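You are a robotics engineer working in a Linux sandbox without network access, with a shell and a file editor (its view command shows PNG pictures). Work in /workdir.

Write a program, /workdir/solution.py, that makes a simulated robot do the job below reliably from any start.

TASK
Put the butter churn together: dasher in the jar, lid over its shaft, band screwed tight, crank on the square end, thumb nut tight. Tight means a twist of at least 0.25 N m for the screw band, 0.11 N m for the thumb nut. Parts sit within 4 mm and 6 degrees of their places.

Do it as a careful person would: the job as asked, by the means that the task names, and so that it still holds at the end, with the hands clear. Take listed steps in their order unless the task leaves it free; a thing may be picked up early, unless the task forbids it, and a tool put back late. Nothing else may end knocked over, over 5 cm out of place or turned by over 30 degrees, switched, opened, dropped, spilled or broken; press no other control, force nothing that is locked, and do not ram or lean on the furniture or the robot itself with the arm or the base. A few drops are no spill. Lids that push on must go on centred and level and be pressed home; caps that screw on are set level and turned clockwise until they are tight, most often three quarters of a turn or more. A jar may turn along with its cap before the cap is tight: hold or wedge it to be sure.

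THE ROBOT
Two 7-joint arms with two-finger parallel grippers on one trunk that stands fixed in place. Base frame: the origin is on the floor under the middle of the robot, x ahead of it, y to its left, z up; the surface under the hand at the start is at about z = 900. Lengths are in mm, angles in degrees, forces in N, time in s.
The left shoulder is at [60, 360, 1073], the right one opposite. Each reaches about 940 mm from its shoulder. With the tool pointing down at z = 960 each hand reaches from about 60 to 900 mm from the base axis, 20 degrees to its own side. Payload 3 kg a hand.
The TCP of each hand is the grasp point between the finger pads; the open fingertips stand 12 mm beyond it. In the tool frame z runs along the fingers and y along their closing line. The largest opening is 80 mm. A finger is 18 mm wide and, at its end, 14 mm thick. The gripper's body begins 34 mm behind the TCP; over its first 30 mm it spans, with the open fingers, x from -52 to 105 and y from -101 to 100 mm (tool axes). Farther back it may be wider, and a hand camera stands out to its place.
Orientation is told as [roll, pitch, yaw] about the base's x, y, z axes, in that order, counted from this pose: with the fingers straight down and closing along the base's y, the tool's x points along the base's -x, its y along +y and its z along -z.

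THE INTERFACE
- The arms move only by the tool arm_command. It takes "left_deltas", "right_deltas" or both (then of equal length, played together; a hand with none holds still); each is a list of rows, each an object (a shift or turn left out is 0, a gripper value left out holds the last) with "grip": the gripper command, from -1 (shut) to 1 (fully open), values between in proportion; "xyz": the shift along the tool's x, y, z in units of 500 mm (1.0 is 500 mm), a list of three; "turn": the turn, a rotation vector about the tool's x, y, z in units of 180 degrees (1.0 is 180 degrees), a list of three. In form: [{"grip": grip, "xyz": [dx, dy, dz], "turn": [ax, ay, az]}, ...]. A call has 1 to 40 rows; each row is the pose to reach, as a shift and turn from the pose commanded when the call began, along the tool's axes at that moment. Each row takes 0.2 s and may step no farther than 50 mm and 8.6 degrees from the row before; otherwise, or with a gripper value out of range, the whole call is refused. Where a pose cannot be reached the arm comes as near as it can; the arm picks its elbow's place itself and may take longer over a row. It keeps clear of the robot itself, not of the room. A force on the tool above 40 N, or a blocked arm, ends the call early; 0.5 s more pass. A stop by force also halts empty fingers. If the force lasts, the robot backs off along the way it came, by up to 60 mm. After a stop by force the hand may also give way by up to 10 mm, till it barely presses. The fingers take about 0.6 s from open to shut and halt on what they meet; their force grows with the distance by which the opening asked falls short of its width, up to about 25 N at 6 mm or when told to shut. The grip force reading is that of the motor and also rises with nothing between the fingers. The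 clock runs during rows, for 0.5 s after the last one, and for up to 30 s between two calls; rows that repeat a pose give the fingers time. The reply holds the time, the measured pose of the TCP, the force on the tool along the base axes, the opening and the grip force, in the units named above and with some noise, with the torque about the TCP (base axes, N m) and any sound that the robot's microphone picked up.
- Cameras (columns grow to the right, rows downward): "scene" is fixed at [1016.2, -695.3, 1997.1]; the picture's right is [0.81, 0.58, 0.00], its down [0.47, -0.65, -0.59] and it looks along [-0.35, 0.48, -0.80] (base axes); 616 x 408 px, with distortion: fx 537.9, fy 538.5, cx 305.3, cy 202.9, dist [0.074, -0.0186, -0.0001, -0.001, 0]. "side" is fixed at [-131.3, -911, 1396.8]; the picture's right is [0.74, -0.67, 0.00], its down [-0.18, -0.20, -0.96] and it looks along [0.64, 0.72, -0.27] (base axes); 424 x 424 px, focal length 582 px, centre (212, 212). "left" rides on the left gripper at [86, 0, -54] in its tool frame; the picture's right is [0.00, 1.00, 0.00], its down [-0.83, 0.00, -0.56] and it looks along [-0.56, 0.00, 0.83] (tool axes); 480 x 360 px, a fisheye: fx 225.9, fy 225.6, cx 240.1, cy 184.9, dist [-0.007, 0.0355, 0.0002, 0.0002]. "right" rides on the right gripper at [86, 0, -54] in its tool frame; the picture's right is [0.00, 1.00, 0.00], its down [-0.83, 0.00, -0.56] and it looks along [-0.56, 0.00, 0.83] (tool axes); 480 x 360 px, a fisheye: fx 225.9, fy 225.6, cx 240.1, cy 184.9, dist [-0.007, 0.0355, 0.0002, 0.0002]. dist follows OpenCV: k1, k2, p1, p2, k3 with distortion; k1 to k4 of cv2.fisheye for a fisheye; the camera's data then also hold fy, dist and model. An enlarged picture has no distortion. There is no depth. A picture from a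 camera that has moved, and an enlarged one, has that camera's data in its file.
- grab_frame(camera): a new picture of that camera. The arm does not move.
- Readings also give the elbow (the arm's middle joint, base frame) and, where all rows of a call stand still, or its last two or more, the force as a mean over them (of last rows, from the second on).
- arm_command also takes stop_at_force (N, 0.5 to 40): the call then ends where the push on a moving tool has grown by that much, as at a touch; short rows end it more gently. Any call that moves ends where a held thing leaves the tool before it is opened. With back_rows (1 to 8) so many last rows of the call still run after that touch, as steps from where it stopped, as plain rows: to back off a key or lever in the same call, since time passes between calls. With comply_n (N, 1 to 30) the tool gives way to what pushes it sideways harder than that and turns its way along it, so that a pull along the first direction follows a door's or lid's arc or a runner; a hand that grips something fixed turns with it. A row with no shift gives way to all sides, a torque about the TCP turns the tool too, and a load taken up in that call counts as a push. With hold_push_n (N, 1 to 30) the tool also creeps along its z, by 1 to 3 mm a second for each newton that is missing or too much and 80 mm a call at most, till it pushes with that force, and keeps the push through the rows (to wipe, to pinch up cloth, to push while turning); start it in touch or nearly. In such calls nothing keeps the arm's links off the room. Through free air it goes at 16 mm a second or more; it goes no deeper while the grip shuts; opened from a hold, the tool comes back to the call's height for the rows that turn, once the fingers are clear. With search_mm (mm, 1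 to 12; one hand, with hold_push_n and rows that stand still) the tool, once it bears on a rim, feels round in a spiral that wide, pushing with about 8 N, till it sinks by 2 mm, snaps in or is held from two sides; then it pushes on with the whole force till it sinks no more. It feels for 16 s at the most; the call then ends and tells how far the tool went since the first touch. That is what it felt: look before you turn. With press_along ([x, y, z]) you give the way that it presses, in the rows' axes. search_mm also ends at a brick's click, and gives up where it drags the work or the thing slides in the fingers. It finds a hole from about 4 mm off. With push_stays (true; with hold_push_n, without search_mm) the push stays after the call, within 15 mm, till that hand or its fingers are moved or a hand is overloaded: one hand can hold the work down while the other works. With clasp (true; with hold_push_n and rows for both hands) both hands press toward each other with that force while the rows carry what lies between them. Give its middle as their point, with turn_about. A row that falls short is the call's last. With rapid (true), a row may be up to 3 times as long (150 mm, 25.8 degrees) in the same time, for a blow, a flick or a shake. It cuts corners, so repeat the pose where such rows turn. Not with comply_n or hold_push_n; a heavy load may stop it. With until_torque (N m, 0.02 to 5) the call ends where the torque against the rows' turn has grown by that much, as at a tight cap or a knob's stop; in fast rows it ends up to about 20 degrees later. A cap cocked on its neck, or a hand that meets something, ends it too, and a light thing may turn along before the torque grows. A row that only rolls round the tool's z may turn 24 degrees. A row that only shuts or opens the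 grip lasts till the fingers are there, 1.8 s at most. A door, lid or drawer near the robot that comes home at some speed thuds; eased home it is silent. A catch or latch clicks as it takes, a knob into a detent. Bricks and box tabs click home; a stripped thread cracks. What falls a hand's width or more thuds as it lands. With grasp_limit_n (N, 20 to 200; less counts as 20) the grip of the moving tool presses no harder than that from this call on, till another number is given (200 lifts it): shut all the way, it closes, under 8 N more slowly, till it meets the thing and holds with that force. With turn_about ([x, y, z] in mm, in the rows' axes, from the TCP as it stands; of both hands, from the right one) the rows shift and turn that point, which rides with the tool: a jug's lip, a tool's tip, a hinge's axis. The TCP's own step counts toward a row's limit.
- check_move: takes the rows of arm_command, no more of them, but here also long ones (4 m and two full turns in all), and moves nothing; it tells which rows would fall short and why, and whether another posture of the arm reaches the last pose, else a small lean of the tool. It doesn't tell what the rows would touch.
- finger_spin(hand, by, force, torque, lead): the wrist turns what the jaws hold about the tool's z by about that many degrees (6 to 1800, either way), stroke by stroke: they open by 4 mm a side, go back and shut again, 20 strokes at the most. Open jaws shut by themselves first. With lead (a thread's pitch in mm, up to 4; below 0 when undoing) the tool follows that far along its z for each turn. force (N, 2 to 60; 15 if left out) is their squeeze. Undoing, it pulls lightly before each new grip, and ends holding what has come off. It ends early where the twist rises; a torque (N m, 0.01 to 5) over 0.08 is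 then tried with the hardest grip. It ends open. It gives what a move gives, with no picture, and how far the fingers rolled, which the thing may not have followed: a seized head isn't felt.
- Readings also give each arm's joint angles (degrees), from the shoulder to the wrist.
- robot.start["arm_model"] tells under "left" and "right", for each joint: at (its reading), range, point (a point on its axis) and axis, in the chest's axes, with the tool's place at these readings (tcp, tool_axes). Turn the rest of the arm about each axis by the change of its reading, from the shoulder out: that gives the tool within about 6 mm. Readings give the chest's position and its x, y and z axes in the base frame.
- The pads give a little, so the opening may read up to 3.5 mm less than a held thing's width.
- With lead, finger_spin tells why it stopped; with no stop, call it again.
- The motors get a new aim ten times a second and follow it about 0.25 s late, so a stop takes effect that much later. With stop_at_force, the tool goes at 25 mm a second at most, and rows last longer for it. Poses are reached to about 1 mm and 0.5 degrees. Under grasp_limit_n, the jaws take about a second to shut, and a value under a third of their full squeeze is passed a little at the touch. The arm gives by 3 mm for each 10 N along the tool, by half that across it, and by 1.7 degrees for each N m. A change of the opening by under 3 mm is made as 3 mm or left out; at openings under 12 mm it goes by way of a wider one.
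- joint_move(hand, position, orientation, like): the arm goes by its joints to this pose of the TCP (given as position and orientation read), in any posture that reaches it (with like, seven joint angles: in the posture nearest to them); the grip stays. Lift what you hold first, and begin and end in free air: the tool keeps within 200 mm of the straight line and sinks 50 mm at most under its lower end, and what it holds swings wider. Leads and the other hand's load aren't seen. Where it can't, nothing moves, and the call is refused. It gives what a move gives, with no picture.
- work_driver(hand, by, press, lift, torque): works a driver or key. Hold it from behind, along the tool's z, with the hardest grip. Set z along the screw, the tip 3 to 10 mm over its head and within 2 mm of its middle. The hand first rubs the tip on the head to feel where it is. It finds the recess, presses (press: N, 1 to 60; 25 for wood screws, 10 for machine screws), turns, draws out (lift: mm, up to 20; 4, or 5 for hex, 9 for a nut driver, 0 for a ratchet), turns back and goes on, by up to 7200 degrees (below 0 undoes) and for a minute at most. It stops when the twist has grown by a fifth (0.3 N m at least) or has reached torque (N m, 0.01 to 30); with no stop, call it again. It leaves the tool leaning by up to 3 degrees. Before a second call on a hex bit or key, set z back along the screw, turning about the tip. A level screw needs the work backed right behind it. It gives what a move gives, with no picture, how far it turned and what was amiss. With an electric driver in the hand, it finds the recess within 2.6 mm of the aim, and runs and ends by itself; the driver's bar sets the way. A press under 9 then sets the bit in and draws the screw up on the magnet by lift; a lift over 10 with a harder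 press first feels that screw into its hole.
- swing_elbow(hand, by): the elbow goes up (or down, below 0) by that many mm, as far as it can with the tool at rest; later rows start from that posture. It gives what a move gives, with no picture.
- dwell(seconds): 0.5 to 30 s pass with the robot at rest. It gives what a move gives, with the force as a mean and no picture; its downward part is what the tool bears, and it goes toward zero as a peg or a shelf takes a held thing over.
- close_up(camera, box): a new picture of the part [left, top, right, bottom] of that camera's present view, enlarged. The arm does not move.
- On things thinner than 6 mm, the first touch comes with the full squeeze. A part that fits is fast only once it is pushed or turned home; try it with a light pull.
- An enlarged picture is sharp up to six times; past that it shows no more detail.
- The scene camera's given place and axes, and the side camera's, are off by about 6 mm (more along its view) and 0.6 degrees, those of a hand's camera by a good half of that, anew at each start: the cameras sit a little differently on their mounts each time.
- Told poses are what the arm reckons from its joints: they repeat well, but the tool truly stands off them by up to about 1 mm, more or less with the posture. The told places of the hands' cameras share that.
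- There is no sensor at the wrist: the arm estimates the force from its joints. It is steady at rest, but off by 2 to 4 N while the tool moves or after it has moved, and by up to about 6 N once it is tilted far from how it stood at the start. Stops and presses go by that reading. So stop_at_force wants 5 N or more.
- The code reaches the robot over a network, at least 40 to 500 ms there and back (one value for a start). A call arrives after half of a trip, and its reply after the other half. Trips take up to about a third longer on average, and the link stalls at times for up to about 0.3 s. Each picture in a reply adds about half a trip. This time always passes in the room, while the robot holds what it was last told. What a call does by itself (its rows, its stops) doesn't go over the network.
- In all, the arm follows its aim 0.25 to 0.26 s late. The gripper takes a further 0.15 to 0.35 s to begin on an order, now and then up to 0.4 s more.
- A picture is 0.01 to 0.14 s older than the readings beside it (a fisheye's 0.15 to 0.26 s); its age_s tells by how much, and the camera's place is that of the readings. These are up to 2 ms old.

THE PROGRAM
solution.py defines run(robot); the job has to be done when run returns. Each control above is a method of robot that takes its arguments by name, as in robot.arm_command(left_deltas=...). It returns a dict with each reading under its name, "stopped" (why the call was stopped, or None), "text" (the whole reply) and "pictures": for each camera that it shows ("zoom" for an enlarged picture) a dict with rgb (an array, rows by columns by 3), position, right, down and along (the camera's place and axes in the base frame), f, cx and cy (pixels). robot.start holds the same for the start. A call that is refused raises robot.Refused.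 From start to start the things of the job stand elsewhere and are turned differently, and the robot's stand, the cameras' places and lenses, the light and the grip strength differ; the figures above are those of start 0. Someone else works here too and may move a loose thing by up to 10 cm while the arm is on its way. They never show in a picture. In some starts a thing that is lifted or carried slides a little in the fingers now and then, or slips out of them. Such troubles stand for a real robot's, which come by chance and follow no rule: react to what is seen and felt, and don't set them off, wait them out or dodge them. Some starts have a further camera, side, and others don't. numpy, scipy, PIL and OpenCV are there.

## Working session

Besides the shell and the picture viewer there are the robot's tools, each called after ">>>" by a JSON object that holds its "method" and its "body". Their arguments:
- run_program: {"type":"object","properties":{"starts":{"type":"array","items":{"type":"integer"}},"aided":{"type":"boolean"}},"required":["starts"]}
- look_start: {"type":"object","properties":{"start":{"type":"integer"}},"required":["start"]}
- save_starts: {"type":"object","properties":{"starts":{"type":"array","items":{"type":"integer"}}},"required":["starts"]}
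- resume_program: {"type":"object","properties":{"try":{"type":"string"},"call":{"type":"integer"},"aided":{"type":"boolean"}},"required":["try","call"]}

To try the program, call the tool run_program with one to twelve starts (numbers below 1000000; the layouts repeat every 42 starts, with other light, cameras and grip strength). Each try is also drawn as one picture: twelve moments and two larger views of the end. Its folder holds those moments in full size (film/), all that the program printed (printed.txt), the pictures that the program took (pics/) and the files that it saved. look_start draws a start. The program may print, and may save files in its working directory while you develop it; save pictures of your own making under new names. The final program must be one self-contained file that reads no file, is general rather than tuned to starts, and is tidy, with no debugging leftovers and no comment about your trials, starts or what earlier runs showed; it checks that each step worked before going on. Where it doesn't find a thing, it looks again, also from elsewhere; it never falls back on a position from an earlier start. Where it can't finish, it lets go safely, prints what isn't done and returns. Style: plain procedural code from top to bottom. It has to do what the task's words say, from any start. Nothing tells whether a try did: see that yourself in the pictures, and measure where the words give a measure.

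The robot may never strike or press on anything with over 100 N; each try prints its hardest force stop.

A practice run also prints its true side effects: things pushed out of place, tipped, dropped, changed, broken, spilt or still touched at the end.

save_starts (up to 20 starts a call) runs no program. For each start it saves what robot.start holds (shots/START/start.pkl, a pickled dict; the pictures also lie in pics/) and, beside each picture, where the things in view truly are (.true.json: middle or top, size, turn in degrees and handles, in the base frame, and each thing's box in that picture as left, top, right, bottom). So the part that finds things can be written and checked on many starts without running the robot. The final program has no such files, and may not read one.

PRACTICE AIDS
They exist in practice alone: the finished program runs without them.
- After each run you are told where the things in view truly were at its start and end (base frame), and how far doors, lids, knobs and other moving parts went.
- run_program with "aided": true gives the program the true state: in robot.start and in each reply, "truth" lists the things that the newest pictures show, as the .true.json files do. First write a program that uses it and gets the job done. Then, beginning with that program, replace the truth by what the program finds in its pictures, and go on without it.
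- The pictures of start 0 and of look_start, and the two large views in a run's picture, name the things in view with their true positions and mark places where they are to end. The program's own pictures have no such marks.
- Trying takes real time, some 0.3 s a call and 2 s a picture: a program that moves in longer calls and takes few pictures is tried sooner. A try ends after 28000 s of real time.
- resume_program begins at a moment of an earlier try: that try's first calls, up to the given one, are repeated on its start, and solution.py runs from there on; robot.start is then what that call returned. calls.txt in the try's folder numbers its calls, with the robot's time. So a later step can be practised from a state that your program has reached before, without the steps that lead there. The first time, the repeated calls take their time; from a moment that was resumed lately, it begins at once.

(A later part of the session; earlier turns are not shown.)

```bash
cd /workdir/dev && cat job.py
```

```text
# ---------------------------------------------------------------- finding and measuring the parts

# Where the left hand looks the counter over from, as x, y, yaw and lean; the right hand mirrors it.
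SURVEY = [(480, 160, 0, 0), (450, 380, 0, 0), (660, 380, 0, 0), (660, 160, 0, 0),
          (700, 330, -110, -15), (760, 340, -175, -30), (790, 135, -190, -30), (590, 170, -190, -30)]

# The least edge score at which a part counts as found from afar.
FOUND = {'jar': 0.3, 'dasher': 0.42, 'lid': 0.5, 'band': 0.5, 'crank': 0.45, 'nut': 0.4}

# What is looked at to aim a part, in the frame of the part that guides it.
SHAFT = TIP + [('round', 0, 0, 5.05, 148, 172.2, 'ts')]
SIGHTS = {'dasher': SHAPES['jar'], 'lid': SHAFT, 'band': SHAPES['lid'],
          'crank': TIP + [('round', 0, 0, 5.05, 170, 172.2, 't')], 'nut': TIP[:2] + [('round', 0, 0, 10, 180, 187, 't')]}

# A part that stops less than this far over its seat has nothing else to rest on.
SLACK = {'dasher': 10, 'lid': 2.8, 'band': 3, 'crank': 4, 'nut': 3}


class Setback(Exception):
    """A step did not go as meant."""


def go(hand, targets, opening=None, **options):
    if not move(hand, targets, opening, **options):
        raise Setback('the %s hand did not get there (%s)' % (hand, STATE['read']['stopped'] or 'out of reach'))


def enter(hand, corners, opening=None, **options):
    """Move through corners by which the hand can back out again."""
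    for corner in corners:
        go(hand, corner, opening, **options)
        STATE['trails'].setdefault(hand, []).append(corner)


def park(hand):
    """Back out the way the hand came, and bring the arm to its easy posture at the parking place."""
    move(hand, STATE['trails'].pop(hand, [])[::-1] + [pose_of(PARKED[hand])])
    if abs(reading(hand, 'joint angles') - EASY_POSTURE).max() > 20:
        act('joint_move', hand=hand, position=PARKED[hand][:3].tolist(), orientation=[0.0, 0.0, PARKED[hand][3]], like=EASY_POSTURE)
        STATE['aims'].pop(hand, None)
    STATE['postures'][hand] = reading(hand, 'joint angles')


def move_churn(name, T):
    """Note a new pose of one of the churn's parts; the others keep to its axis."""
    for other in ['jar'] + STATE['fitted']:
        STATE['parts'][other] = pose(np.r_[T[:2, 3], STATE['parts'][other][2, 3]], STATE['parts'][other][:3, :3])
    STATE['parts'][name] = T


def churn_shape():
    """The round parts of the churn as far as it is put together, in the jar's frame."""
    pieces = {'dasher': SHAFT[:2] + SHAFT[3:], 'crank': SHAPES['crank'][:1]}
    jar = STATE['parts']['jar'][2, 3] if STATE['fitted'] else 0
    return SHAPES['jar'] + [piece for name in STATE['fitted'] for piece in raised_shape(pieces.get(name, SHAPES[name]), STATE['parts'][name][2, 3] - jar)]


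def look_over_counter(height):
    """Views of the counter from both hands as they sweep over it at this height."""
    views = []
    for x, y, yaw, lean in SURVEY:
        move_hands({hand: pose_of([x, s * y, STATE['floor'] + height, s * yaw, lean, 0]) for hand, s in zip(HANDS, (1, -1))}, 40, rest=2)
        for hand in HANDS:
            if not STATE['calibrated'].get(hand):
                STATE['calibrated'][hand] = calibrate(hand) > 0.7
            views.append(hand_view(hand, act('grab_frame', camera=hand)['pictures'][hand]))
            keep(views[-1], hand, 'survey')  # dev
    move_hands({hand: pose_of(PARKED[hand]) for hand in HANDS})
    for hand in HANDS:
        park(hand)
    return views


def survey():
    """Find the jar, the loose parts and whatever else stands about. What is not found is looked for again from elsewhere."""
    views = []
    for height in (300, 270):
        views += look_over_counter(height)
        map_counter(views[-16:])
        before = [np.r_[STATE['parts']['jar'][:2, 3], STATE['floor']]] if STATE['parts'] else []
        found = {name: find(views, name, SHAPES[name]) for name in SEATS if name not in STATE['fitted']}
        found['jar'] = find(views, 'jar', churn_shape(), before)
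        missing = [name for name, (_, score) in found.items() if score < FOUND[name]]
        note('survey', *['%s %.0f,%.0f %.2f' % (name, T[0, 3], T[1, 3], score) for name, (T, score) in found.items()])  # dev
        if not missing:
            break
    if 'jar' in missing:
        raise Setback('the jar was not found')
    STATE['parts'] = {name: STATE['parts'][name] for name in STATE['fitted']}
    STATE['parts'].update({name: T for name, (T, _) in found.items() if name not in missing})
    move_churn('jar', found['jar'][0])
    STATE['clutter'] = clutter_around(STATE['parts'])


def look_at(hand, shape, T, border=10.0):
    return zoom(hand, apply(T, outline(shape, np.array([0.0, 200, 300]), 4)[0]), border)


def behind(view, names):
    """The view, with what these parts hide left out."""
    hoop = [('round', 29.4 * np.cos(a), 29.4 * np.sin(a), 4.7, 0, 16.3, '') for a in np.radians(range(0, 360, 10))]
    return dict(view, blockers=view['blockers'] + [(hoop if name == 'band' else SHAPES[name], STATE['parts'][name]) for name in names])


def locate(views, shape, T, reach, turns=0, tilt=0.0):
    """Fit a shape that stands within so many mm and degrees of T. Returns its pose and how well the views bear it out."""
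    poses = np.array([nudged(T, np.r_[0, 0, 0, 0, 0, a]) for a in np.arange(-turns, turns + 1, 5)])
    for grain, span in [(2, reach)] * (reach > 6) + [(1, min(reach, 6)), (0.4, 1.6)]:
        poses[:, :3, 3] = T[:3, 3]
        T = search(views, shape, poses, grid([span, span, 0], grain), grain)[0]
    T, support = fit(views, shape, T, np.array([3, 3, 1, tilt, tilt, 5 * (turns > 0)]), 1.0 if np.ptp(surface(shape)[:, 0]) < 15 else 2.0)
    if len(visible_edges(views[-1], shape, T, 1)[0]) > 40:
        support = min(support, 1.4 * fit(views[-1:], shape, T, np.zeros(6))[1])
    return T, support


def measure_held():
    """Find how the held part now sits in the fingers; it may have slid down or swung between the pads."""
    hand, name, G = STATE['held']
    shape, T, twist = SHAPES[name], tool(hand), name in ('crank', 'dasher')
    views = [look_at(hand, piece, T @ G, 12) for piece in ([TIP, paddle(True) + paddle(False)] if name == 'dasher' else [shape])]
    up = (T @ G)[:3, 2]
    axes = np.c_[unit(np.cross(T[:3, 1], up)), T[:3, 1], up]
    still = fit(views, shape, T @ G, np.array([0.3, 0.2, 0.3, 0.3, 0.6, 1.5 * twist]), 1.0 + twist, axes=axes)
    swings = [T @ pose([0, 0, 3], spin('y', a)) @ pose([0, 0, -3]) @ G @ pose(R=spin('z', b))
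              for a in range(-30, 31, 2) for b in ((-3, 0, 3) if name == 'crank' else [0]) if abs(a) < 9 or name != 'nut']
    slid = search(views, shape, swings, (grid([1 + 2 * twist, 0, 7], 1) - [0, 0, 6]) @ axes.T, 1)[0]
    slid = fit(views, shape, slid, np.array([0.7, 0.2, 2, 0.5, 2, 4 * twist]), axes=axes)
    note('held', name, *[(gap(T @ G, P).reshape(2, 3) @ axes).ravel().round(1) for P, _ in (still, slid)], still[1], slid[1], off(name, still[0]), off(name, slid[0]))  # dev
    STATE['parts'][name] = (slid if slid[1] > 1.06 * still[1] else still)[0]
    STATE['held'] = (hand, name, inv(T) @ STATE['parts'][name])


# ---------------------------------------------------------------- taking and placing


def grip(hand, name, width):
    if not width - 4.5 < jaws(hand, 0) < width + 2:
        raise Setback('the %s is not between the fingers as it should be' % name)
    note('grip', name, reading(hand, 'grip_width'), reading(hand, 'grip_force'))  # dev


def take(name, plan):
    """Come down on a part, aiming anew on the way, and grip it."""
    hand, P = plan['hand'], STATE['parts'][name]
    hold, start = pose_of(plan['hold']), pose_of(plan['start'])
    way_out, turns = np.r_[start[:3, 3] - hold[:3, 3], 0, 0, 0], 10 * (name in ('crank', 'dasher'))
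    enter(hand, [pose_of(lifted(hand, plan['start'][None], STATE['floor'] + CRUISE)[0]), start], opening_for(plan['grip'][3]), rest=1)
    views = []
    for share, reach in ((1, 12), (0.35, 3), (0, 2)):
        if share < 1:
            d = gap(STATE['parts'][name], P) * [1, 1, 0, 0, 0, 1]
            hold = nudged(turned(hold, STATE['parts'][name][:3, 3], d[5] * (name == 'crank')), d * [1, 1, 0, 0, 0, 0])
            STATE['parts'][name] = nudged(STATE['parts'][name], d)
            target = nudged(hold, share * way_out)
            if not move(hand, target, step=5, stop_at_force=9) and np.linalg.norm(gap(tool(hand), target)[:3]) > 2.5:
                raise Setback('something is in the way of the %s hand' % hand)
        views = views[-1:] + [look_at(hand, SHAPES[name], STATE['parts'][name], reach + 8)]
        P, support = locate(views, SHAPES[name], STATE['parts'][name], reach, turns)
        note('see', name, P, support, off(name, P))  # dev
        if support < 0.55:
            raise Setback('the %s is not where it was' % name)
    STATE['trails'][hand][-1] = nudged(hold, way_out)
    STATE['errand'] = dict(plan, hold=stance_of(hand, hold))
    grip(hand, name, plan['grip'][3])
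    G = inv(tool(hand)) @ P
    G[1, 3] -= apply(G, plan['grip'][:3])[1]
    STATE['held'] = (hand, name, G)


def lower(hand, seat, entry, drift=np.zeros(3)):
    """Feel down to the tool pose seat, slowly where the part enters. Returns the height over seat at which it stops.

    The hand comes down beside seat by drift and takes that up over the last 30 mm.
    """
    height = np.inf
    for _ in range(4):
        heights = [tool(hand)[2, 3] - seat[2, 3]]
        while heights[-1] > -4:
            heights.append(heights[-1] - (5 if 12 < heights[-1] < entry - 28 else 1.6))
        rows = [nudged(seat, np.r_[drift * np.clip((z - 8) / 22, 0, 1) + [0, 0, z], 0, 0, 0]) for z in heights[1:]]
        all(send({hand: rows[k:k + 40]}, stop_at_force=6) for k in range(0, len(rows), 40))
        before, height = height, tool(hand)[2, 3] - seat[2, 3]
        note('lower', round(height, 1), reading(hand, 'force'), reading(hand, 'grip_width'))  # dev
        if reading(hand, 'grip_width') < 4:
            raise Setback('the part slipped out of the fingers')
        if height < 2 or height > before - 1:
            break
    return height


def let_go(hand, width):
    jaws(hand, opening_for(width))
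    STATE['held'] = None


def set_down(hand, seat):
    """Feel the held part down onto the counter and let go."""
    go(hand, raised(seat, 22), step=15)
    lower(hand, seat, 0)
    let_go(hand, reading(hand, 'grip_width'))
    go(hand, raised(seat, 22), step=15)


def aim_at_seat(name, plan):
    """Look at the held part and its guide from two sides and from straight above.

    Returns the part's pose on its seat and where the jar stands.
    """
    hand, (guide, entry, seat) = plan['hand'], SEATS[name]
    views, goal = [], plan['goal']
    for back, side, height in [(45, 40, entry + 30), (45, -40, entry + 30), (0, 0, entry + 10)] + [(0, 0, 20)] * (name == 'band'):
        target = goal @ inv(STATE['held'][2])
        aside = side * target[:3, 1] - back * unit(target[:3, 0] * [1, 1, 0])
        go(hand, nudged(target, np.r_[aside + [0, 0, height - seat], 0, 0, 0]), step=20, rest=1)
        STATE['trails'][hand][1:] = [raised(tool(hand), max(entry + 10 - height, 0))]
        if side >= 0:
            measure_held()
        STATE['parts'][name] = tool(hand) @ STATE['held'][2]
        views.append(behind(look_at(hand, SIGHTS[name], STATE['parts'][guide], 6 if not side else 36 if name == 'lid' else 20), [name]))
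        if side < 0:
            jar, support = locate(views, churn_shape(), STATE['parts']['jar'], 12)
            note('see', 'churn', jar, support, off('jar', jar))  # dev
            if support < 0.45:
                raise Setback('the churn is not where it was')
            move_churn('jar', jar)
        if side <= 0:
            turns = 45 * (name in ('lid', 'crank')) if side else 5 * (name == 'crank')
            T, support = locate(views, SIGHTS[name], STATE['parts'][guide], 1 if not side else 6 if name == 'lid' else 2, turns)
            if name == 'nut':
                T = search(views, TIP[:2], T, grid([1.3, 1.3, 0.7], 0.3), 0.3)[0]
                T, support = fit(views, TIP[:2], T, np.array([1, 1, 0.5, 0, 0, 0]), 0.5, step=0.4)
            note('see', guide, T, support, off(guide, T))  # dev
            if support < 0.45:
                raise Setback('the %s is not where it was' % guide)
            move_churn(guide, T)
            twist = (yaw_of(T) - yaw_of(goal) + 45) % 90 - 45 if name == 'crank' else 0
            goal = pose(raised(T, seat)[:3, 3], spin('z', twist) @ goal[:3, :3])
    return goal, jar


def check_seat(name, hand, over):
    """See from the tool pose over, and from further back, whether a part sits on its seat, at its height and level."""
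    guide, _, height = SEATS[name]
    expected, views = STATE['parts'][name], []
    shape = SHAFT if name == 'dasher' else SHAPES[name]
    for T in (over, look_pose(over)):
        move(hand, T, step=20, rest=1)
        views.append(behind(look_at(hand, shape, expected, 50 if name == 'crank' else 10), STATE['fitted']))
    T, support = locate(views, shape, expected, 4, {'dasher': 45, 'crank': 180}.get(name, 0), 0 if name in ('dasher', 'nut') else 4)
    over_seat = T[2, 3] - STATE['parts'][guide][2, 3] - height
    note('seated', name, T, support, 'over %.1f' % over_seat, off(name, T))  # dev
    if support < 0.55 or over_seat > SLACK[name] or tilt_of(T) > (11 if name == 'crank' else 5):
        raise Setback('the %s does not sit right' % name)
    STATE['fitted'].append(name)
    move_churn(name, T if name == 'crank' else pose(T[:3, 3], spin('z', yaw_of(T))))


def fit_on(name, plan):
    """Bring the held part down onto its seat on the churn and let go.

    The camera is least sure along its line of sight, so further attempts aim a little short or long.
    """
    hand, (guide, entry, height) = plan['hand'], SEATS[name]
    for beyond in (0, 1, -1, 2, -2):
        goal, jar = aim_at_seat(name, plan)
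        drift = np.clip(goal[:3, 3] - jar[:3, 3], -3, 3) * [1, 1, 0] * (name == 'lid')
        seat = goal @ inv(STATE['held'][2])
        seat = nudged(seat, np.r_[beyond * unit(seat[:3, 0] * [1, 1, 0]) - drift, 0, 0, 0])
        if lower(hand, seat, entry - height, drift) < SLACK[name]:
            break
        go(hand, pose(np.r_[tool(hand)[:2, 3], seat[2, 3] + entry - height + 12], seat[:3, :3]), step=10)
    else:
        raise Setback('the %s does not go down onto its seat' % name)
    STATE['parts'][name] = tool(hand) @ STATE['held'][2]
    let_go(hand, plan['grip'][3])
    over = raised(tool(hand), 40 if name in ('dasher', 'crank', 'nut') else entry - height + 10)
    STATE['trails'][hand][1:] = [over]
    check_seat(name, hand, over)


def carry(name, plan):
    """Carry the held part to where the plan takes it, and leave it there."""
    hand, high, near = plan['hand'], pose_of(plan['high']), pose_of(plan['near'])
    go(hand, STATE['trails'][hand][-1], step=30)
    STATE['trails'][hand] = [high]
    go(hand, [high, near], step=30)
    STATE['trails'][hand] = [near]
    if plan.get('relay'):
        set_down(hand, plan['goal'] @ inv(STATE['held'][2]))
        STATE['parts'][name] = plan['goal']
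    else:
        fit_on(name, plan)
    park(hand)


def put_back():
    """Return the held part to where it was taken from."""
    plan = STATE['errand']
    hand, way = plan['hand'], [pose_of(plan['high']), pose_of(plan['start'])]
    go(hand, STATE['trails'][hand][::-1] + way[:1], step=30)
    STATE['trails'][hand] = way[:1]
    enter(hand, way[1:], step=30)
    set_down(hand, pose_of(plan['hold']))


def run_errand(name):
    """Take a loose part and fit it, or stand it where it can better be taken from."""
    if name not in STATE['parts']:
        raise Setback('the %s was not found' % name)
    plan = plan_errand(name, [way for grip in GRIPS[name] for hand in HANDS for way in ways_to_take(name, grip, hand)])
    if not plan:
        raise Setback('there is no clear way to take the %s' % name)
    note('PLAN', name, plan['hand'], 'relay' * ('relay' in plan), round(plan['cost']), plan['hold'][:5].round(), plan['seat'][:5].round(), np.round(plan['dbg']))  # dev
    STATE['failed'].append(plan['hold'])
    take(name, plan)
    carry(name, plan)
    STATE['failed'].pop()


# ---------------------------------------------------------------- screwing tight


def pressing(hand, force):
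    return {'hold_push_n': force, 'press_along': (-tool(hand)[2, :3]).tolist()} if force else {}


def stroke(name, arc, yaw, span, push=0):
    """Grip the band or the nut at this yaw, turn it clockwise, let go and swing back. Returns the twist at the end of the turn."""
    hand, width, first = arc['hand'], GRIPS[name][0][3], stroke_pose(name, yaw, arc['lean'])
    STATE['trails'][hand][-1] = raised(first, 70)
    go(hand, first, step=10)
    grip(hand, name, width)
    centre = STATE['parts'][name][:3, 3]
    rows = [turned(first, centre, -a) for a in np.linspace(0, span, max(int(span / 7.9) + 2, 9))[1:]]
    whole = send({hand: [first] * (3 if push else 0) + rows}, **pressing(hand, push))
    twist = reading(hand, 'moment')[2]
    note('stroke', round(span), whole, gap(first, tool(hand))[[0, 1, 2, 5]], reading(hand, 'force'), twist, rel(name), reading(hand, 'grip_width'), reading(HANDS[hand == 'left'], 'force'))  # dev
    jaws(hand, min(80, width + 13))
    twist -= reading(hand, 'moment')[2]
    note('open', reading(hand, 'moment')[2], twist)  # dev
    done = gap(tool(hand), first)[5]
    if not send({hand: [turned(first, centre, -a) for a in np.linspace(done, 0, int(abs(done) / 7.9) + 2)] + [first]}) or not whole:
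        raise Setback('something is in the way of the %s hand' % hand)
    return twist


def follow_churn(hand, name, *earlier):
    """Measure the band or the nut anew, as the churn creeps while it is worked on. Returns the view."""
    view = look_at(hand, SHAPES[name] + raised_shape(TIP, -131) * (name == 'band'), STATE['parts'][name], 10 if name == 'band' else 60)
    T, support = locate([behind(v, ['lid', 'dasher'] * (name == 'band')) for v in earlier + (view,)], SHAPES[name], STATE['parts'][name], 5)
    note('follow', name, T, support)  # dev
    if support < 0.4:
        raise Setback('the %s is not where it was' % name)
    move_churn(name, T)
    return view


def square_turn(hand):
    """By how many degrees the dasher's square end has turned clockwise since the last look."""
    before = yaw_of(STATE['parts']['dasher'])
    STATE['parts']['dasher'] = locate([follow_churn(hand, 'band')], SIGHTS['crank'], STATE['parts']['dasher'], 2, 45)[0]
    note('pointer', STATE['parts']['dasher'], off('dasher', STATE['parts']['dasher']))  # dev
    return (before - yaw_of(STATE['parts']['dasher']) + 15) % 90 - 15


def crank_turn(hand):
    """By how many degrees the crank has turned clockwise since the last look. The hand rises, so as not to hide it."""
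    before, low = yaw_of(STATE['parts']['crank']), look_at(hand, SHAPES['nut'], STATE['parts']['nut'])
    move(hand, raised(commanded(hand), 70), step=25, rest=1)
    view = behind(follow_churn(hand, 'nut', low), ['nut'])
    STATE['parts']['crank'], support = locate([view], SHAPES['crank'], STATE['parts']['crank'], 1, 180, 3)
    note('pointer', STATE['parts']['crank'], support, off('crank', STATE['parts']['crank']))  # dev
    if support < 0.5:
        raise Setback('the crank is not where it was')
    return (before - yaw_of(STATE['parts']['crank']) + 30) % 360 - 30


def come_to_turn(name):
    """Bring one hand down around the band or the nut. Returns its arc and the hold for the other hand."""
    pair = plan_turning(name)
    if not pair:
        raise Setback('there is no room to turn the %s' % name)
    arc, hand = pair[0], pair[0]['hand']
    note('PLAN turn', name, arc['hand'], arc['lean'], arc['yaw'], arc['span'], pair[1]['azimuth'], pair[1]['lean'], pair[1]['lead'])  # dev
    enter(hand, [pose_of(arc['high']), raised(stroke_pose(name, arc['yaw'], arc['lean']), 70)], opening_for(GRIPS[name][0][3]))
    for height in (25, 0):
        follow_churn(hand, name)
        go(hand, raised(stroke_pose(name, arc['yaw'], arc['lean']), height), step=5, stop_at_force=12)
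    return pair


def tighten_band():
    """Run the band down until the jar turns along, and tighten it while the other hand wedges the jar.

    The dasher stands in the jar: its square end shows when the jar turns, and a push on its tip holds the jar down.
    """
    arc, hold = come_to_turn('band')
    hand, helper, yaw = arc['hand'], hold['hand'], hold['azimuth'] + hold['lead']
    turns = [0 * square_turn(hand)]
    while min(turns[-2:]) < 15 or STATE['parts']['band'][2, 3] > STATE['parts']['lid'][2, 3] - 6:
        if len(turns) * arc['span'] > 1200:
            raise Setback('the band does not run down')
        stroke('band', arc, arc['yaw'], arc['span'], 10)
        turns.append(square_turn(hand))
    go(hand, stroke_pose('band', yaw, arc['lean']))
    over = raised(hold_pose('band', hold['azimuth'], hold['lean']), 5)
    enter(helper, [pose_of(hold['high']), over @ pose([0, 0, -85]), over], 0)
    twists = []
    while sum(twist > 0.35 for twist in twists) < 2:
        if len(twists) == 10:
            raise Setback('the band does not get tight')
        if not twists or reading(helper, 'force')[2] < 22:
            send({helper: [commanded(helper)] * 10}, push_stays=True, **pressing(helper, 30))
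            note('press', gap(over, tool(helper))[:3], reading(helper, 'force'))  # dev
        twists.append(stroke('band', arc, yaw, SHORT_STROKE['band']))
    park(helper)
    square_turn(hand)
    park(hand)


def tighten_nut():
    """Run the nut down until the crank turns along, bring the knob round to the other hand, and tighten while that holds it."""
    arc, hold = come_to_turn('nut')
    hand, helper = arc['hand'], hold['hand']
    span, down = arc['span'], 0 * crank_turn(hand)
    for _ in range(4000 // span):
        stroke('nut', arc, arc['yaw'], span, 9)
        down += crank_turn(hand)
        to_go = (yaw_of(STATE['parts']['crank']) - hold['azimuth'] + 10) % 360 - 10
        if down > 60 and to_go < 10:
            break
        span = min(arc['span'], to_go) if down > 60 else span
    else:
        raise Setback('the nut does not run down')
    yaw = hold['azimuth'] + to_go + hold['lead']
    go(hand, [raised(stroke_pose('nut', yaw, arc['lean']), height) for height in (70, 0)], step=10)
    knob = hold_pose('nut', hold['azimuth'] + to_go, hold['lean'])
    enter(helper, [pose_of(hold['high']), knob @ pose([0, 0, -85])], 40)
    go(helper, knob, step=5, stop_at_force=12)
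    for count in range(8):
        go(helper, knob, 21)
        stroke('nut', arc, yaw, SHORT_STROKE['nut'])
    jaws(helper, 40)
    park(helper)
    park(hand)


# ---------------------------------------------------------------- the job


def recover(name):
    """After a setback: put back what is held, withdraw both hands and look the counter and the churn over again."""
    if STATE['held'] and reading(STATE['held'][0], 'grip_width') > 4:
        put_back()
    STATE['held'] = None
    for hand in HANDS:
        jaws(hand, min(80, reading(hand, 'grip_width') + 20))
    for hand in sorted(HANDS, key=lambda hand: tool(hand)[2, 2], reverse=True):
        park(hand)
    tell()  # dev
    survey()
    if name not in STATE['parts']:
        guide, _, height = SEATS[name]
        place = STATE['parts']['jar'][:3, 3]
        hand = min(HANDS, key=lambda hand: np.linalg.norm(place - shoulder(hand)))
        over = pose_of(lifted(hand, np.r_[place, bearing(hand, place), 0, 0][None], STATE['floor'] + CRUISE)[0])
        STATE['parts'][name] = raised(STATE['parts'][guide], height)
        enter(hand, [over])
        check_seat(name, hand, over)
        park(hand)


def assemble():
    steps = [(name, kind) for name in SEATS for kind in ['fitted'] + ['tight'] * (name in ('band', 'nut'))]
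    setbacks, unsure = 0, False
    while setbacks < 6:
        left = [(name, kind) for name, kind in steps if name not in STATE[kind]]
        if not left:
            break
        name, kind = left[0]
        try:
            if unsure:
                recover(name)
                unsure = False
            elif kind == 'fitted':
                run_errand(name)
                checkpoint(name)  # dev
            else:
                (tighten_band if name == 'band' else tighten_nut)()
                STATE['tight'].append(name)
                checkpoint(name + '_tight')  # dev
        except (Setback, STATE['robot'].Refused) as why:
            note('SETBACK', why)  # dev
            if 'not found' in str(why) or unsure and 'sit right' in str(why): break  # dev
            setbacks, unsure = setbacks + 1, True
    tell()  # dev


def run(robot):
    begin(robot)
    survey()
    checkpoint('survey')  # dev
    assemble()
```

```bash
cd /workdir/dev && cat head.py geo.py shapes.py vision.py arm.py
```

```text
import cv2
import numpy as np
from scipy import ndimage
from scipy.spatial import cKDTree
from scipy.spatial.transform import Rotation

HANDS = ('left', 'right')
STATE = {}

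# ---------------------------------------------------------------- poses

DOWN = np.diag([-1.0, 1.0, -1.0])


def pose(p=(0, 0, 0), R=None):
    T = np.eye(4)
    T[:3, 3] = p
    if R is not None:
        T[:3, :3] = R
    return T


def spin(axis, degrees):
    return Rotation.from_euler(axis, degrees, degrees=True).as_matrix()


def inv(T):
    return pose(-T[:3, :3].T @ T[:3, 3], T[:3, :3].T)


def apply(T, points):
    return np.asarray(points, float) @ T[:3, :3].T + T[:3, 3]


def nudged(T, d):
    """T shifted by d[:3] mm and turned about its own origin by d[3:] degrees (outer axes)."""
    return pose(T[:3, 3] + d[:3], Rotation.from_rotvec(d[3:6], degrees=True).as_matrix() @ T[:3, :3])


def gap(A, B):
    """The nudge that takes A to B."""
    return np.r_[B[:3, 3] - A[:3, 3], Rotation.from_matrix(B[:3, :3] @ A[:3, :3].T).as_rotvec(degrees=True)]


def raised(T, dz):
    return pose(T[:3, 3] + [0, 0, dz], T[:3, :3])


def tilt_of(T):
    return np.degrees(np.arccos(np.clip(T[2, 2], -1, 1)))


def yaw_of(T):
    return np.degrees(np.arctan2(T[1, 0], T[0, 0]))


def unit(v):
    return v / np.maximum(np.linalg.norm(v, axis=-1, keepdims=True), 1e-9)


# ---------------------------------------------------------------- shapes of the parts
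# A shape is a list of pieces in the part's own frame (z up its axis, origin at its foot):
#   ('round', x, y, radius, z0, z1, edges)       a solid cylinder; edges from top, bottom and sides
#   ('block', x, y, half_x, half_y, z0, z1, edges)  a solid box
#   ('ring', x, y, radius, z) and ('line', corners)  lines that hide nothing


def square(half, z):
    return ('line', [(half, half, z), (-half, half, z), (-half, -half, z), (half, -half, z), (half, half, z)])


def paddle(along_x):
    """Two opposite blades of the dasher."""
    rim = [(6, 0), (22.8, 0), (25.3, 2.5), (25.3, 65), (19.8, 70.7), (6, 70.7)]
    lines = [('line', [(s * a, b, z) if along_x else (b, s * a, z) for a, z in rim]) for s in (1, -1) for b in (2.45, -2.45)]
    return lines + [('block', 0, 0) + ((25.2, 2.4) if along_x else (2.4, 25.2)) + (0, 65, '')]


TIP = [('round', 0, 0, 2.54, 186.2, 196.1, 'ts'), ('ring', 0, 0, 1.5, 197.5), ('block', 0, 0, 3.07, 3.07, 172.5, 186.2, 'ts')]
SHAPES = {
    'jar': [('ring', 0, 0, 28.2, 150), ('ring', 0, 0, 30.3, 150), ('ring', 0, 0, 45.7, 115), ('round', 0, 0, 47, 10, 106, 's')],
    'dasher': TIP + [('round', 0, 0, 5.05, 70.7, 172.2, 'ts')] + paddle(True) + paddle(False),
    'lid': [('round', 0, 0, 30.8, 4.4, 6.4, 't'), ('round', 0, 0, 10.92, 6.4, 31.2, 'bs'), ('ring', 0, 0, 10.1, 32), ('ring', 0, 0, 5.45, 32)],
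    'band': [('round', 0, 0, 33.7, 2, 16.3, 'ts'), ('ring', 0, 0, 24.95, 16.3), ('round', 0, 0, 34.3, 0.2, 1.5, 'b')],
    'crank': [('round', 0, 0, 10.0, 0, 14.2, 'tbs'), square(3.42, 14.2), ('block', 28, 0, 20, 6.3, 0, 5.1, ''),
              ('line', [(11, 6.3, 5.1), (45, 6.3, 5.1)]), ('line', [(11, -6.3, 5.1), (45, -6.3, 5.1)]), ('round', 56, 0, 8.5, 12, 39, 'ts')],
    'nut': [('round', 0, 0, 10.6, 3.9, 13.1, 'tbs'), ('ring', 0, 0, 2.83, 14), ('round', 0, 0, 7.63, 0, 3.8, 'b')],
}


def raised_shape(shape, dz):
    pieces = []
    for kind, *d in shape:
        if kind == 'line':
            pieces.append((kind, [(x, y, z + dz) for x, y, z in d[0]]))
        else:
            pieces.append((kind, *d[:3], d[3] + dz) if kind == 'ring' else (kind, *d[:-3], d[-3] + dz, d[-2] + dz, d[-1]))
    return pieces


def outline(shape, eye, step):
    """Points along the edges of a shape as they are seen from eye, with their directions and their piece's number."""
    points, ways, pieces = [], [], []

    def add(p, t, k):
        points.append(p), ways.append(t), pieces.append(np.full(len(p), k))

    def line(a, b, k):
        a, b = np.array(a, float), np.array(b, float)
        n = max(2, int(np.linalg.norm(b - a) / step))
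        add(a + (np.arange(n)[:, None] + 0.5) / n * (b - a), np.tile(unit(b - a), (n, 1)), k)

    def ring(x, y, r, z, k):
        a = np.linspace(0, 2 * np.pi, max(8, int(2 * np.pi * r / step)), endpoint=False)
        add(np.c_[x + r * np.cos(a), y + r * np.sin(a), 0 * a + z], np.c_[-np.sin(a), np.cos(a), 0 * a], k)

    for k, (kind, *d) in enumerate(shape):
        if kind == 'ring':
            ring(*d, k)
        elif kind == 'line':
            for a, b in zip(d[0], d[0][1:]):
                line(a, b, k)
        elif kind == 'round':
            x, y, r, z0, z1, edges = d
            for z in [z1] * ('t' in edges) + [z0] * ('b' in edges):
                ring(x, y, r, z, k + (0.1 if z == z1 else 0.2))
            far = np.hypot(eye[0] - x, eye[1] - y)
            if 's' in edges and far > 1.2 * r:
                for s in (1, -1):
                    a = np.arctan2(eye[1] - y, eye[0] - x) + s * np.arccos(r / far)
                    ends = [(x + r * np.cos(a), y + r * np.sin(a), z) for z in (z0, z1)[::s]]
                    line(*ends, k + 0.3)
        else:
            x, y, hx, hy, z0, z1, edges = d
            corners = [(x + hx, y + hy), (x - hx, y + hy), (x - hx, y - hy), (x + hx, y - hy)]
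            for a, b in zip(corners, corners[1:] + corners[:1]):
                for z in [z1] * ('t' in edges) + [z0] * ('b' in edges):
                    line(a + (z,), b + (z,), k + (0.1 if z == z1 else 0.2))
                if 's' in edges:
                    line(a + (z0,), a + (z1,), k + 0.3)
    return np.vstack(points), np.vstack(ways), np.concatenate(pieces)


def hidden(points, eye, shape, grow=-0.15):
    """Which points lie behind a solid piece of the shape."""
    ray = eye - points
    ray = np.where(abs(ray) < 1e-9, 1e-9, ray)
    out = np.zeros(len(points), bool)
    for kind, *d in shape:
        if kind == 'round':
            x, y, r, z0, z1, _ = d
            t = np.sort(np.c_[z0 - grow - points[:, 2], z1 + grow - points[:, 2]] / ray[:, 2:], 1)
            lo, hi = np.maximum(t[:, 0], 0), np.minimum(t[:, 1], 1)
            p = points[:, :2] - (x, y)
            t = np.clip(-(p * ray[:, :2]).sum(1) / (ray[:, :2] ** 2).sum(1), lo, hi)
            out |= (lo < hi) & (np.linalg.norm(p + t[:, None] * ray[:, :2], axis=1) < r + grow)
        elif kind == 'block':
            x, y, hx, hy, z0, z1, _ = d
            a = (np.array([x - hx, y - hy, z0]) - grow - points) / ray
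            b = (np.array([x + hx, y + hy, z1]) + grow - points) / ray
            out |= np.maximum(np.minimum(a, b).max(1), 0) < np.minimum(np.maximum(a, b).min(1), 1)
    return out


def gripper_shape(width):
    """What of the gripper stands in its own camera's view, in the tool frame."""
    shape = [('block', 0, 0, 26, 101, -100, -35, '')]
    for s in (1, -1):
        shape += [('block', 0, s * (width / 2 + 7), 9, 7, -9, 12, ''), ('block', 0, s * (width / 2 + 13), 10, 10, -22, -4, ''),
                  ('block', 0, s * (width / 2 + 17), 11, 11, -36, -20, '')]
    return shape


def finger_edges(width):
    """The edges of the fingers and of the palm that the hand's camera sees, in the tool frame."""
    edges = [((9, 1, 9.1), (9, 12.5, 9.1)), ((9, 9.28, 7), (9, 9.28, -5)), ((9, 14.34, 6), (9, 14.34, -5)),
             ((9, 1.5, -6), (9, 7, -6)), ((-8.87, 1, -6), (-8.87, 7, -6)), ((8, 8.11, -6), (-7.9, 8.11, -6)),
             ((9, 16.75, -8), (9, 26.43, -23)), ((9, 9.08, -8), (9, 17.77, -22)), ((-8.87, 8.67, -8), (-8.87, 12.98, -16))]
    palm = ('line', [(16.2, -45, -35.18), (16.2, 45, -35.18)])
    return [palm] + [('line', [(x, s * (width / 2 + y), z) for x, y, z in edge]) for s in (1, -1) for edge in edges]


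BODY = [('block', 0, 0, 20, 102, -80, -34, ''), ('block', 0, 0, 31, 102, -112, -80, ''), ('block', -41, 0, 11, 16, -80, -45, ''),
        ('block', 85, 0, 11, 18, -82, -48, ''), ('block', 103, 0, 7, 18, -82, -60, ''), ('block', 52, 0, 24, 14, -100, -62, '')]
WRIST = [('block', 0, 60, 25, 32, -152, -112, ''), ('round', 0, 0, 45, -260, -112, '')]


def surface(shape, step=12.0):
    """Points all over the solid pieces and the rings of a shape."""
    points = []
    for kind, *d in shape:
        if kind != 'line':
            x, y, half_x, half_y, z0, z1 = {'block': d[:6], 'round': d[:3] + d[2:5], 'ring': d[:3] + d[2:4] + d[3:4]}[kind]
            half = np.array([half_x, half_y, (z1 - z0) / 2])
            cube = np.stack(np.meshgrid(*(np.linspace(-1, 1, int(2 * h / step) + 2) for h in half)), -1).reshape(-1, 3)
            cube = cube[abs(cube).max(1) == 1]
            if kind != 'block':
                cube[:, :2] = unit(cube[:, :2]) * abs(cube[:, :2]).max(1, keepdims=True)
            points.append(cube * half + [x, y, (z0 + z1) / 2])
    return np.vstack(points)


def hand_points(opening=None):
    """Points on the hand in the tool frame; without an opening, the fingers are left out."""
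    return np.vstack([surface(BODY + (gripper_shape(opening)[1:] if opening else []), 14), surface(WRIST, 28)])


# ---------------------------------------------------------------- fitting shapes to pictures


def make_view(picture, T, blockers=()):
    """A picture with its camera's pose and the shapes that hide parts of it."""
    return {'T': T, 'f': np.array([picture['f'], picture.get('fy', picture['f'])]),
            'c': np.array([picture['cx'], picture['cy']]) - 0.5, 'model': picture.get('model'), 'dist': picture.get('dist'),
            'rgb': picture['rgb'], 'tone': np.log(picture['rgb'].astype(np.float32) + 40), 'blockers': list(blockers), 'slopes': {}}


def bent(angle, k):
    return angle * np.polyval(np.r_[k[::-1], 1], angle * angle)


def project(view, points):
    q = apply(inv(view['T']), points)
    if view['model'] == 'fisheye':
        r = np.hypot(q[..., :1], q[..., 1:2]) + 1e-9
        flat = q[..., :2] / r * bent(np.arctan2(r, q[..., 2:]), view['dist'])
    else:
        flat = q[..., :2] / np.maximum(q[..., 2:], 1.0)
    return flat * view['f'] + view['c']


def in_picture(view, uv, border=3):
    h, w = view['rgb'].shape[:2]
    inside = (uv[..., 0] > border) & (uv[..., 0] < w - border) & (uv[..., 1] > border) & (uv[..., 1] < h - border)
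    if view['model'] == 'fisheye':
        inside &= np.linalg.norm(uv - view['c'], axis=-1) < 0.5 * w
    return inside


def unblocked(view, points):
    clear = np.ones(len(points), bool)
    for shape, T in view['blockers']:
        clear &= ~hidden(apply(inv(T), points), apply(inv(T), view['T'][:3, 3]), shape, 0.8)
    return clear


def sample(image, uv):
    flat = uv.reshape(-1, 2).astype(np.float32)
    padded = np.zeros((-(-len(flat) // 1024) * 1024, 2), np.float32)
    padded[:len(flat)] = flat
    out = cv2.remap(image, padded.reshape(-1, 1024, 2), None, cv2.INTER_LINEAR, borderMode=cv2.BORDER_REPLICATE)
    return out.reshape((-1,) + image.shape[2:])[:len(flat)].reshape(uv.shape[:-1] + image.shape[2:])


def pixels_per_mm(view, point):
    return np.linalg.norm(project(view, point + view['T'][:3, 0]) - project(view, point))


def visible_edges(view, shape, T, step):
    """The edge points of a shape at T that the view shows: in the shape's frame, with their normals in the picture."""
    eye = apply(inv(T), view['T'][:3, 3])
    points, ways, pieces = outline(shape, eye, step)
    uv = project(view, apply(T, points))
    along = project(view, apply(T, points + 0.1 * ways)) - uv
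    keep = ~hidden(points, eye, shape) & unblocked(view, apply(T, points)) & in_picture(view, uv)
    return points[keep], unit(along[keep]) @ [[0, -1], [1, 0]], pieces[keep]


def edge_strength(view, uv, normals, blur):
    """How clearly an edge with these normals passes through the pixels uv, from 0 to 1."""
    blur = round(max(blur, 0.7), 1)
    if blur not in view['slopes']:
        soft = cv2.GaussianBlur(view['tone'], (0, 0), blur)
        gx, gy = (cv2.Sobel(soft, cv2.CV_32F, dx, 1 - dx, scale=blur / 8) for dx in (1, 0))
        view['slopes'][blur] = np.dstack([(gx * gx).sum(2), (gx * gy).sum(2), (gy * gy).sum(2)])
    xx, xy, yy = np.moveaxis(sample(view['slopes'][blur], uv), -1, 0)
    nx, ny = normals[..., 0], normals[..., 1]
    across = xx * nx * nx + 2 * xy * nx * ny + yy * ny * ny
    return np.maximum(across - 2 * (xx + yy - across), 0) / (xx + yy + 0.06 ** 2) * in_picture(view, uv)


def search(views, shape, poses, shifts, grain):
    """The best of the poses, each shifted by each of shifts, with its score."""
    best = (None, -1.0)
    for T in np.reshape(poses, (-1, 4, 4)):
        total, count = np.zeros(len(shifts)), 1e-9
        for view in views:
            points, normals, _ = visible_edges(view, shape, T, 1.5 * grain)
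            if len(points):
                uv = project(view, apply(T, points) + shifts[:, None])
                total += edge_strength(view, uv, normals, 0.6 * grain * pixels_per_mm(view, apply(T, points.mean(0)))).sum(1)
                count += len(points)
        if total.max() / count > best[1]:
            best = (nudged(T, np.r_[shifts[total.argmax()], 0, 0, 0]), total.max() / count)
    return best


def grid(reach, grain):
    """Shifts on a lattice that reaches so far along x, y and z."""
    axes = [np.arange(-int(r / grain), int(r / grain) + 1) * grain for r in reach]
    return np.stack(np.meshgrid(*axes), -1).reshape(-1, 3).astype(float)


def nearest_edges(view, uv, normals, window):
    """How far along its normal the picture's edge lies from each point (pixels), and how clear it is."""
    steps = np.arange(-2 * (int(window) + 4), 2 * (int(window) + 4) + 1) / 2
    beside = normals @ [[0, 1], [-1, 0]]
    strip = uv[:, None, None] + normals[:, None, None] * steps[:, None, None] + beside[:, None, None] * np.arange(-2, 3)[:, None]
    profile = sample(view['tone'], strip).mean(2)
    slope = np.linalg.norm(ndimage.gaussian_filter1d(profile, 2.0, axis=1, order=1, mode='nearest'), axis=2) * 2
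    peak = np.zeros(slope.shape, bool)
    peak[:, 1:-1] = (slope[:, 1:-1] >= slope[:, :-2]) & (slope[:, 1:-1] > slope[:, 2:]) & (abs(steps[1:-1]) <= window)
    k = np.clip((peak * np.sqrt(slope) * np.exp(-(steps / window) ** 2)).argmax(1), 1, len(steps) - 2)
    a, b, c = (slope[np.arange(len(k)), k + j] for j in (-1, 0, 1))
    found = peak[np.arange(len(k)), k]
    offset = steps[k] + 0.25 * np.clip((a - c) / np.minimum(a - 2 * b + c, -1e-9), -1, 1)
    return offset, found * b ** 2 / (b ** 2 + 0.04 ** 2)


def fit(views, shape, T, doubt, reach=2.0, prior=None, step=1.0, axes=np.eye(3)):
    """Move a shape from T until its edges lie on the pictures' edges.

    doubt gives the standard deviations (mm, degrees) by which it may be off prior, along and about axes. Returns the
    pose and the share of its visible edges that the pictures bear out.
    """
    prior = T if prior is None else prior
    stiff = np.kron(np.eye(2), axes) @ np.diag(1 / np.maximum(doubt, 1e-3) ** 2) @ np.kron(np.eye(2), axes).T
    support = 0.0
    for window in np.geomspace(reach, 0.3, 8):
        rows, misses, weights, borne = [], [], [], []
        for view in views:
            points, normals, _ = visible_edges(view, shape, T, step)
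            if len(points) < 5:
                continue
            scale = pixels_per_mm(view, apply(T, points.mean(0)))
            uv = project(view, apply(T, points))
            span = max(window * scale, 2.5)
            offset, clear = nearest_edges(view, uv, normals, span)
            moved = [project(view, apply(nudged(T, 0.01 * e), points)) - uv for e in np.eye(6)]
            rows.append(np.stack([(m * normals).sum(1) for m in moved], 1) * 100 / span)
            misses.append(offset / span), weights.append(clear), borne.append(clear * (abs(offset) < 0.7 * span))
        if not rows:
            return T, 0.0
        J, miss, weight = np.vstack(rows), np.concatenate(misses), np.concatenate(weights)
        d = np.zeros(6)
        for _ in range(4):
            w = weight / (1 + ((miss - J @ d) / 0.3) ** 2)
            d = np.linalg.solve(J.T @ (w[:, None] * J) + stiff, J.T @ (w * miss) + stiff @ gap(T, prior))
        T, support = nudged(T, d), np.concatenate(borne).mean()
    return T, support


# ---------------------------------------------------------------- the arms' geometry
# A stance is a tool pose written as x, y, z, yaw, lean, roll. With a positive lean the camera's side of the hand dips.


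def pose_of(stances):
    stances = np.asarray(stances, float)
    T = np.zeros(stances.shape[:-1] + (4, 4))
    turn = Rotation.from_euler('ZYX', stances[..., 3:].reshape(-1, 3) * [1, -1, 1], degrees=True).as_matrix()
    T[..., :3, :3], T[..., :3, 3], T[..., 3, 3] = (turn @ DOWN).reshape(T[..., :3, :3].shape), stances[..., :3], 1
    return T


def stance_of(hand, T):
    """The stance of a tool pose, with the yaw counted the way the wrist can turn."""
    angles = Rotation.from_matrix((T[..., :3, :3] @ DOWN).reshape(-1, 3, 3)).as_euler('ZYX', degrees=True) * [1, -1, 1]
    stances = np.concatenate([T[..., :3, 3], angles.reshape(T.shape[:-2] + (3,))], -1)
    middle = bearing(hand, stances) + (45 if hand == 'right' else -45)
    stances[..., 3] = (stances[..., 3] - middle + 180) % 360 - 180 + middle
    return stances


def shoulder(hand):
    return apply(STATE['chest'], STATE['arms'][hand]['point'][0])


def bearing(hand, points):
    way = np.asarray(points)[..., :2] - shoulder(hand)[:2]
    return np.degrees(np.arctan2(way[..., 1], way[..., 0]))


def links(hand, q):
    """For rows of joint angles: the tool's axes and place, and a point on each joint with its axis."""
    arm = STATE['arms'][hand]
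    R, p = np.tile(STATE['chest'][:3, :3], (len(q), 1, 1)), STATE['chest'][:3, 3]
    points, axes = [], []
    for axis, point, angle in zip(unit(np.array(arm['axis'])), np.array(arm['point']), np.radians(q - arm['at']).T):
        points.append(R @ point + p), axes.append(R @ axis)
        R = R @ Rotation.from_rotvec(angle[:, None] * axis).as_matrix()
        p = points[-1] - R @ point
    return R @ np.array(arm['tool_axes']).T, R @ arm['tcp'] + p, np.stack(points, 1), np.stack(axes, 1)


def follow(hand, q, routes):
    """Play routes of stances through from the joint angles q, as the arm would.

    Returns the joint angles at each stance and the ease up to there: the least distance in degrees from a joint's end,
    from the stretched arm and from a swinging shoulder. It is negative where the arm would fall short.
    """
    low, high = np.array(STATE['arms'][hand]['range']).T + np.array([[0, 0, 0, 30, 0, 0, 0], [0] * 7])
    q = np.tile(q, (len(routes), 1)) if np.ndim(q) == 1 else np.array(q, float)
    ease, angles, eases = np.full(len(q), 99.0), [], []
    for a, b in zip(routes.swapaxes(0, 1), routes.swapaxes(0, 1)[1:]):
        count = int((abs(b - a) / [30, 30, 30, 9, 6, 6]).max()) + 1
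        for share in np.r_[np.arange(1, count + 1) / count, 1]:
            T = pose_of(a + share * (b - a))
            R, p, points, axes = links(hand, q)
            miss = np.c_[(T[:, :3, 3] - p) / 1000, Rotation.from_matrix(T[:, :3, :3] @ R.swapaxes(1, 2)).as_rotvec()]
            J = np.concatenate([np.cross(axes, p[:, None] - points) / 1000, axes], 2)
            step = np.degrees(J @ np.linalg.solve(J.swapaxes(1, 2) @ J + 1e-5 * np.eye(6), miss[..., None]))[..., 0]
            q = q + np.clip(step, -40, 40)
            ease = np.minimum(ease, np.minimum(np.minimum(q - low, high - q).min(1), 2 * (30 - abs(step).max(1))))
        angles.append(q), eases.append(ease)
    return np.stack(angles, 1), np.stack(eases, 1)
```

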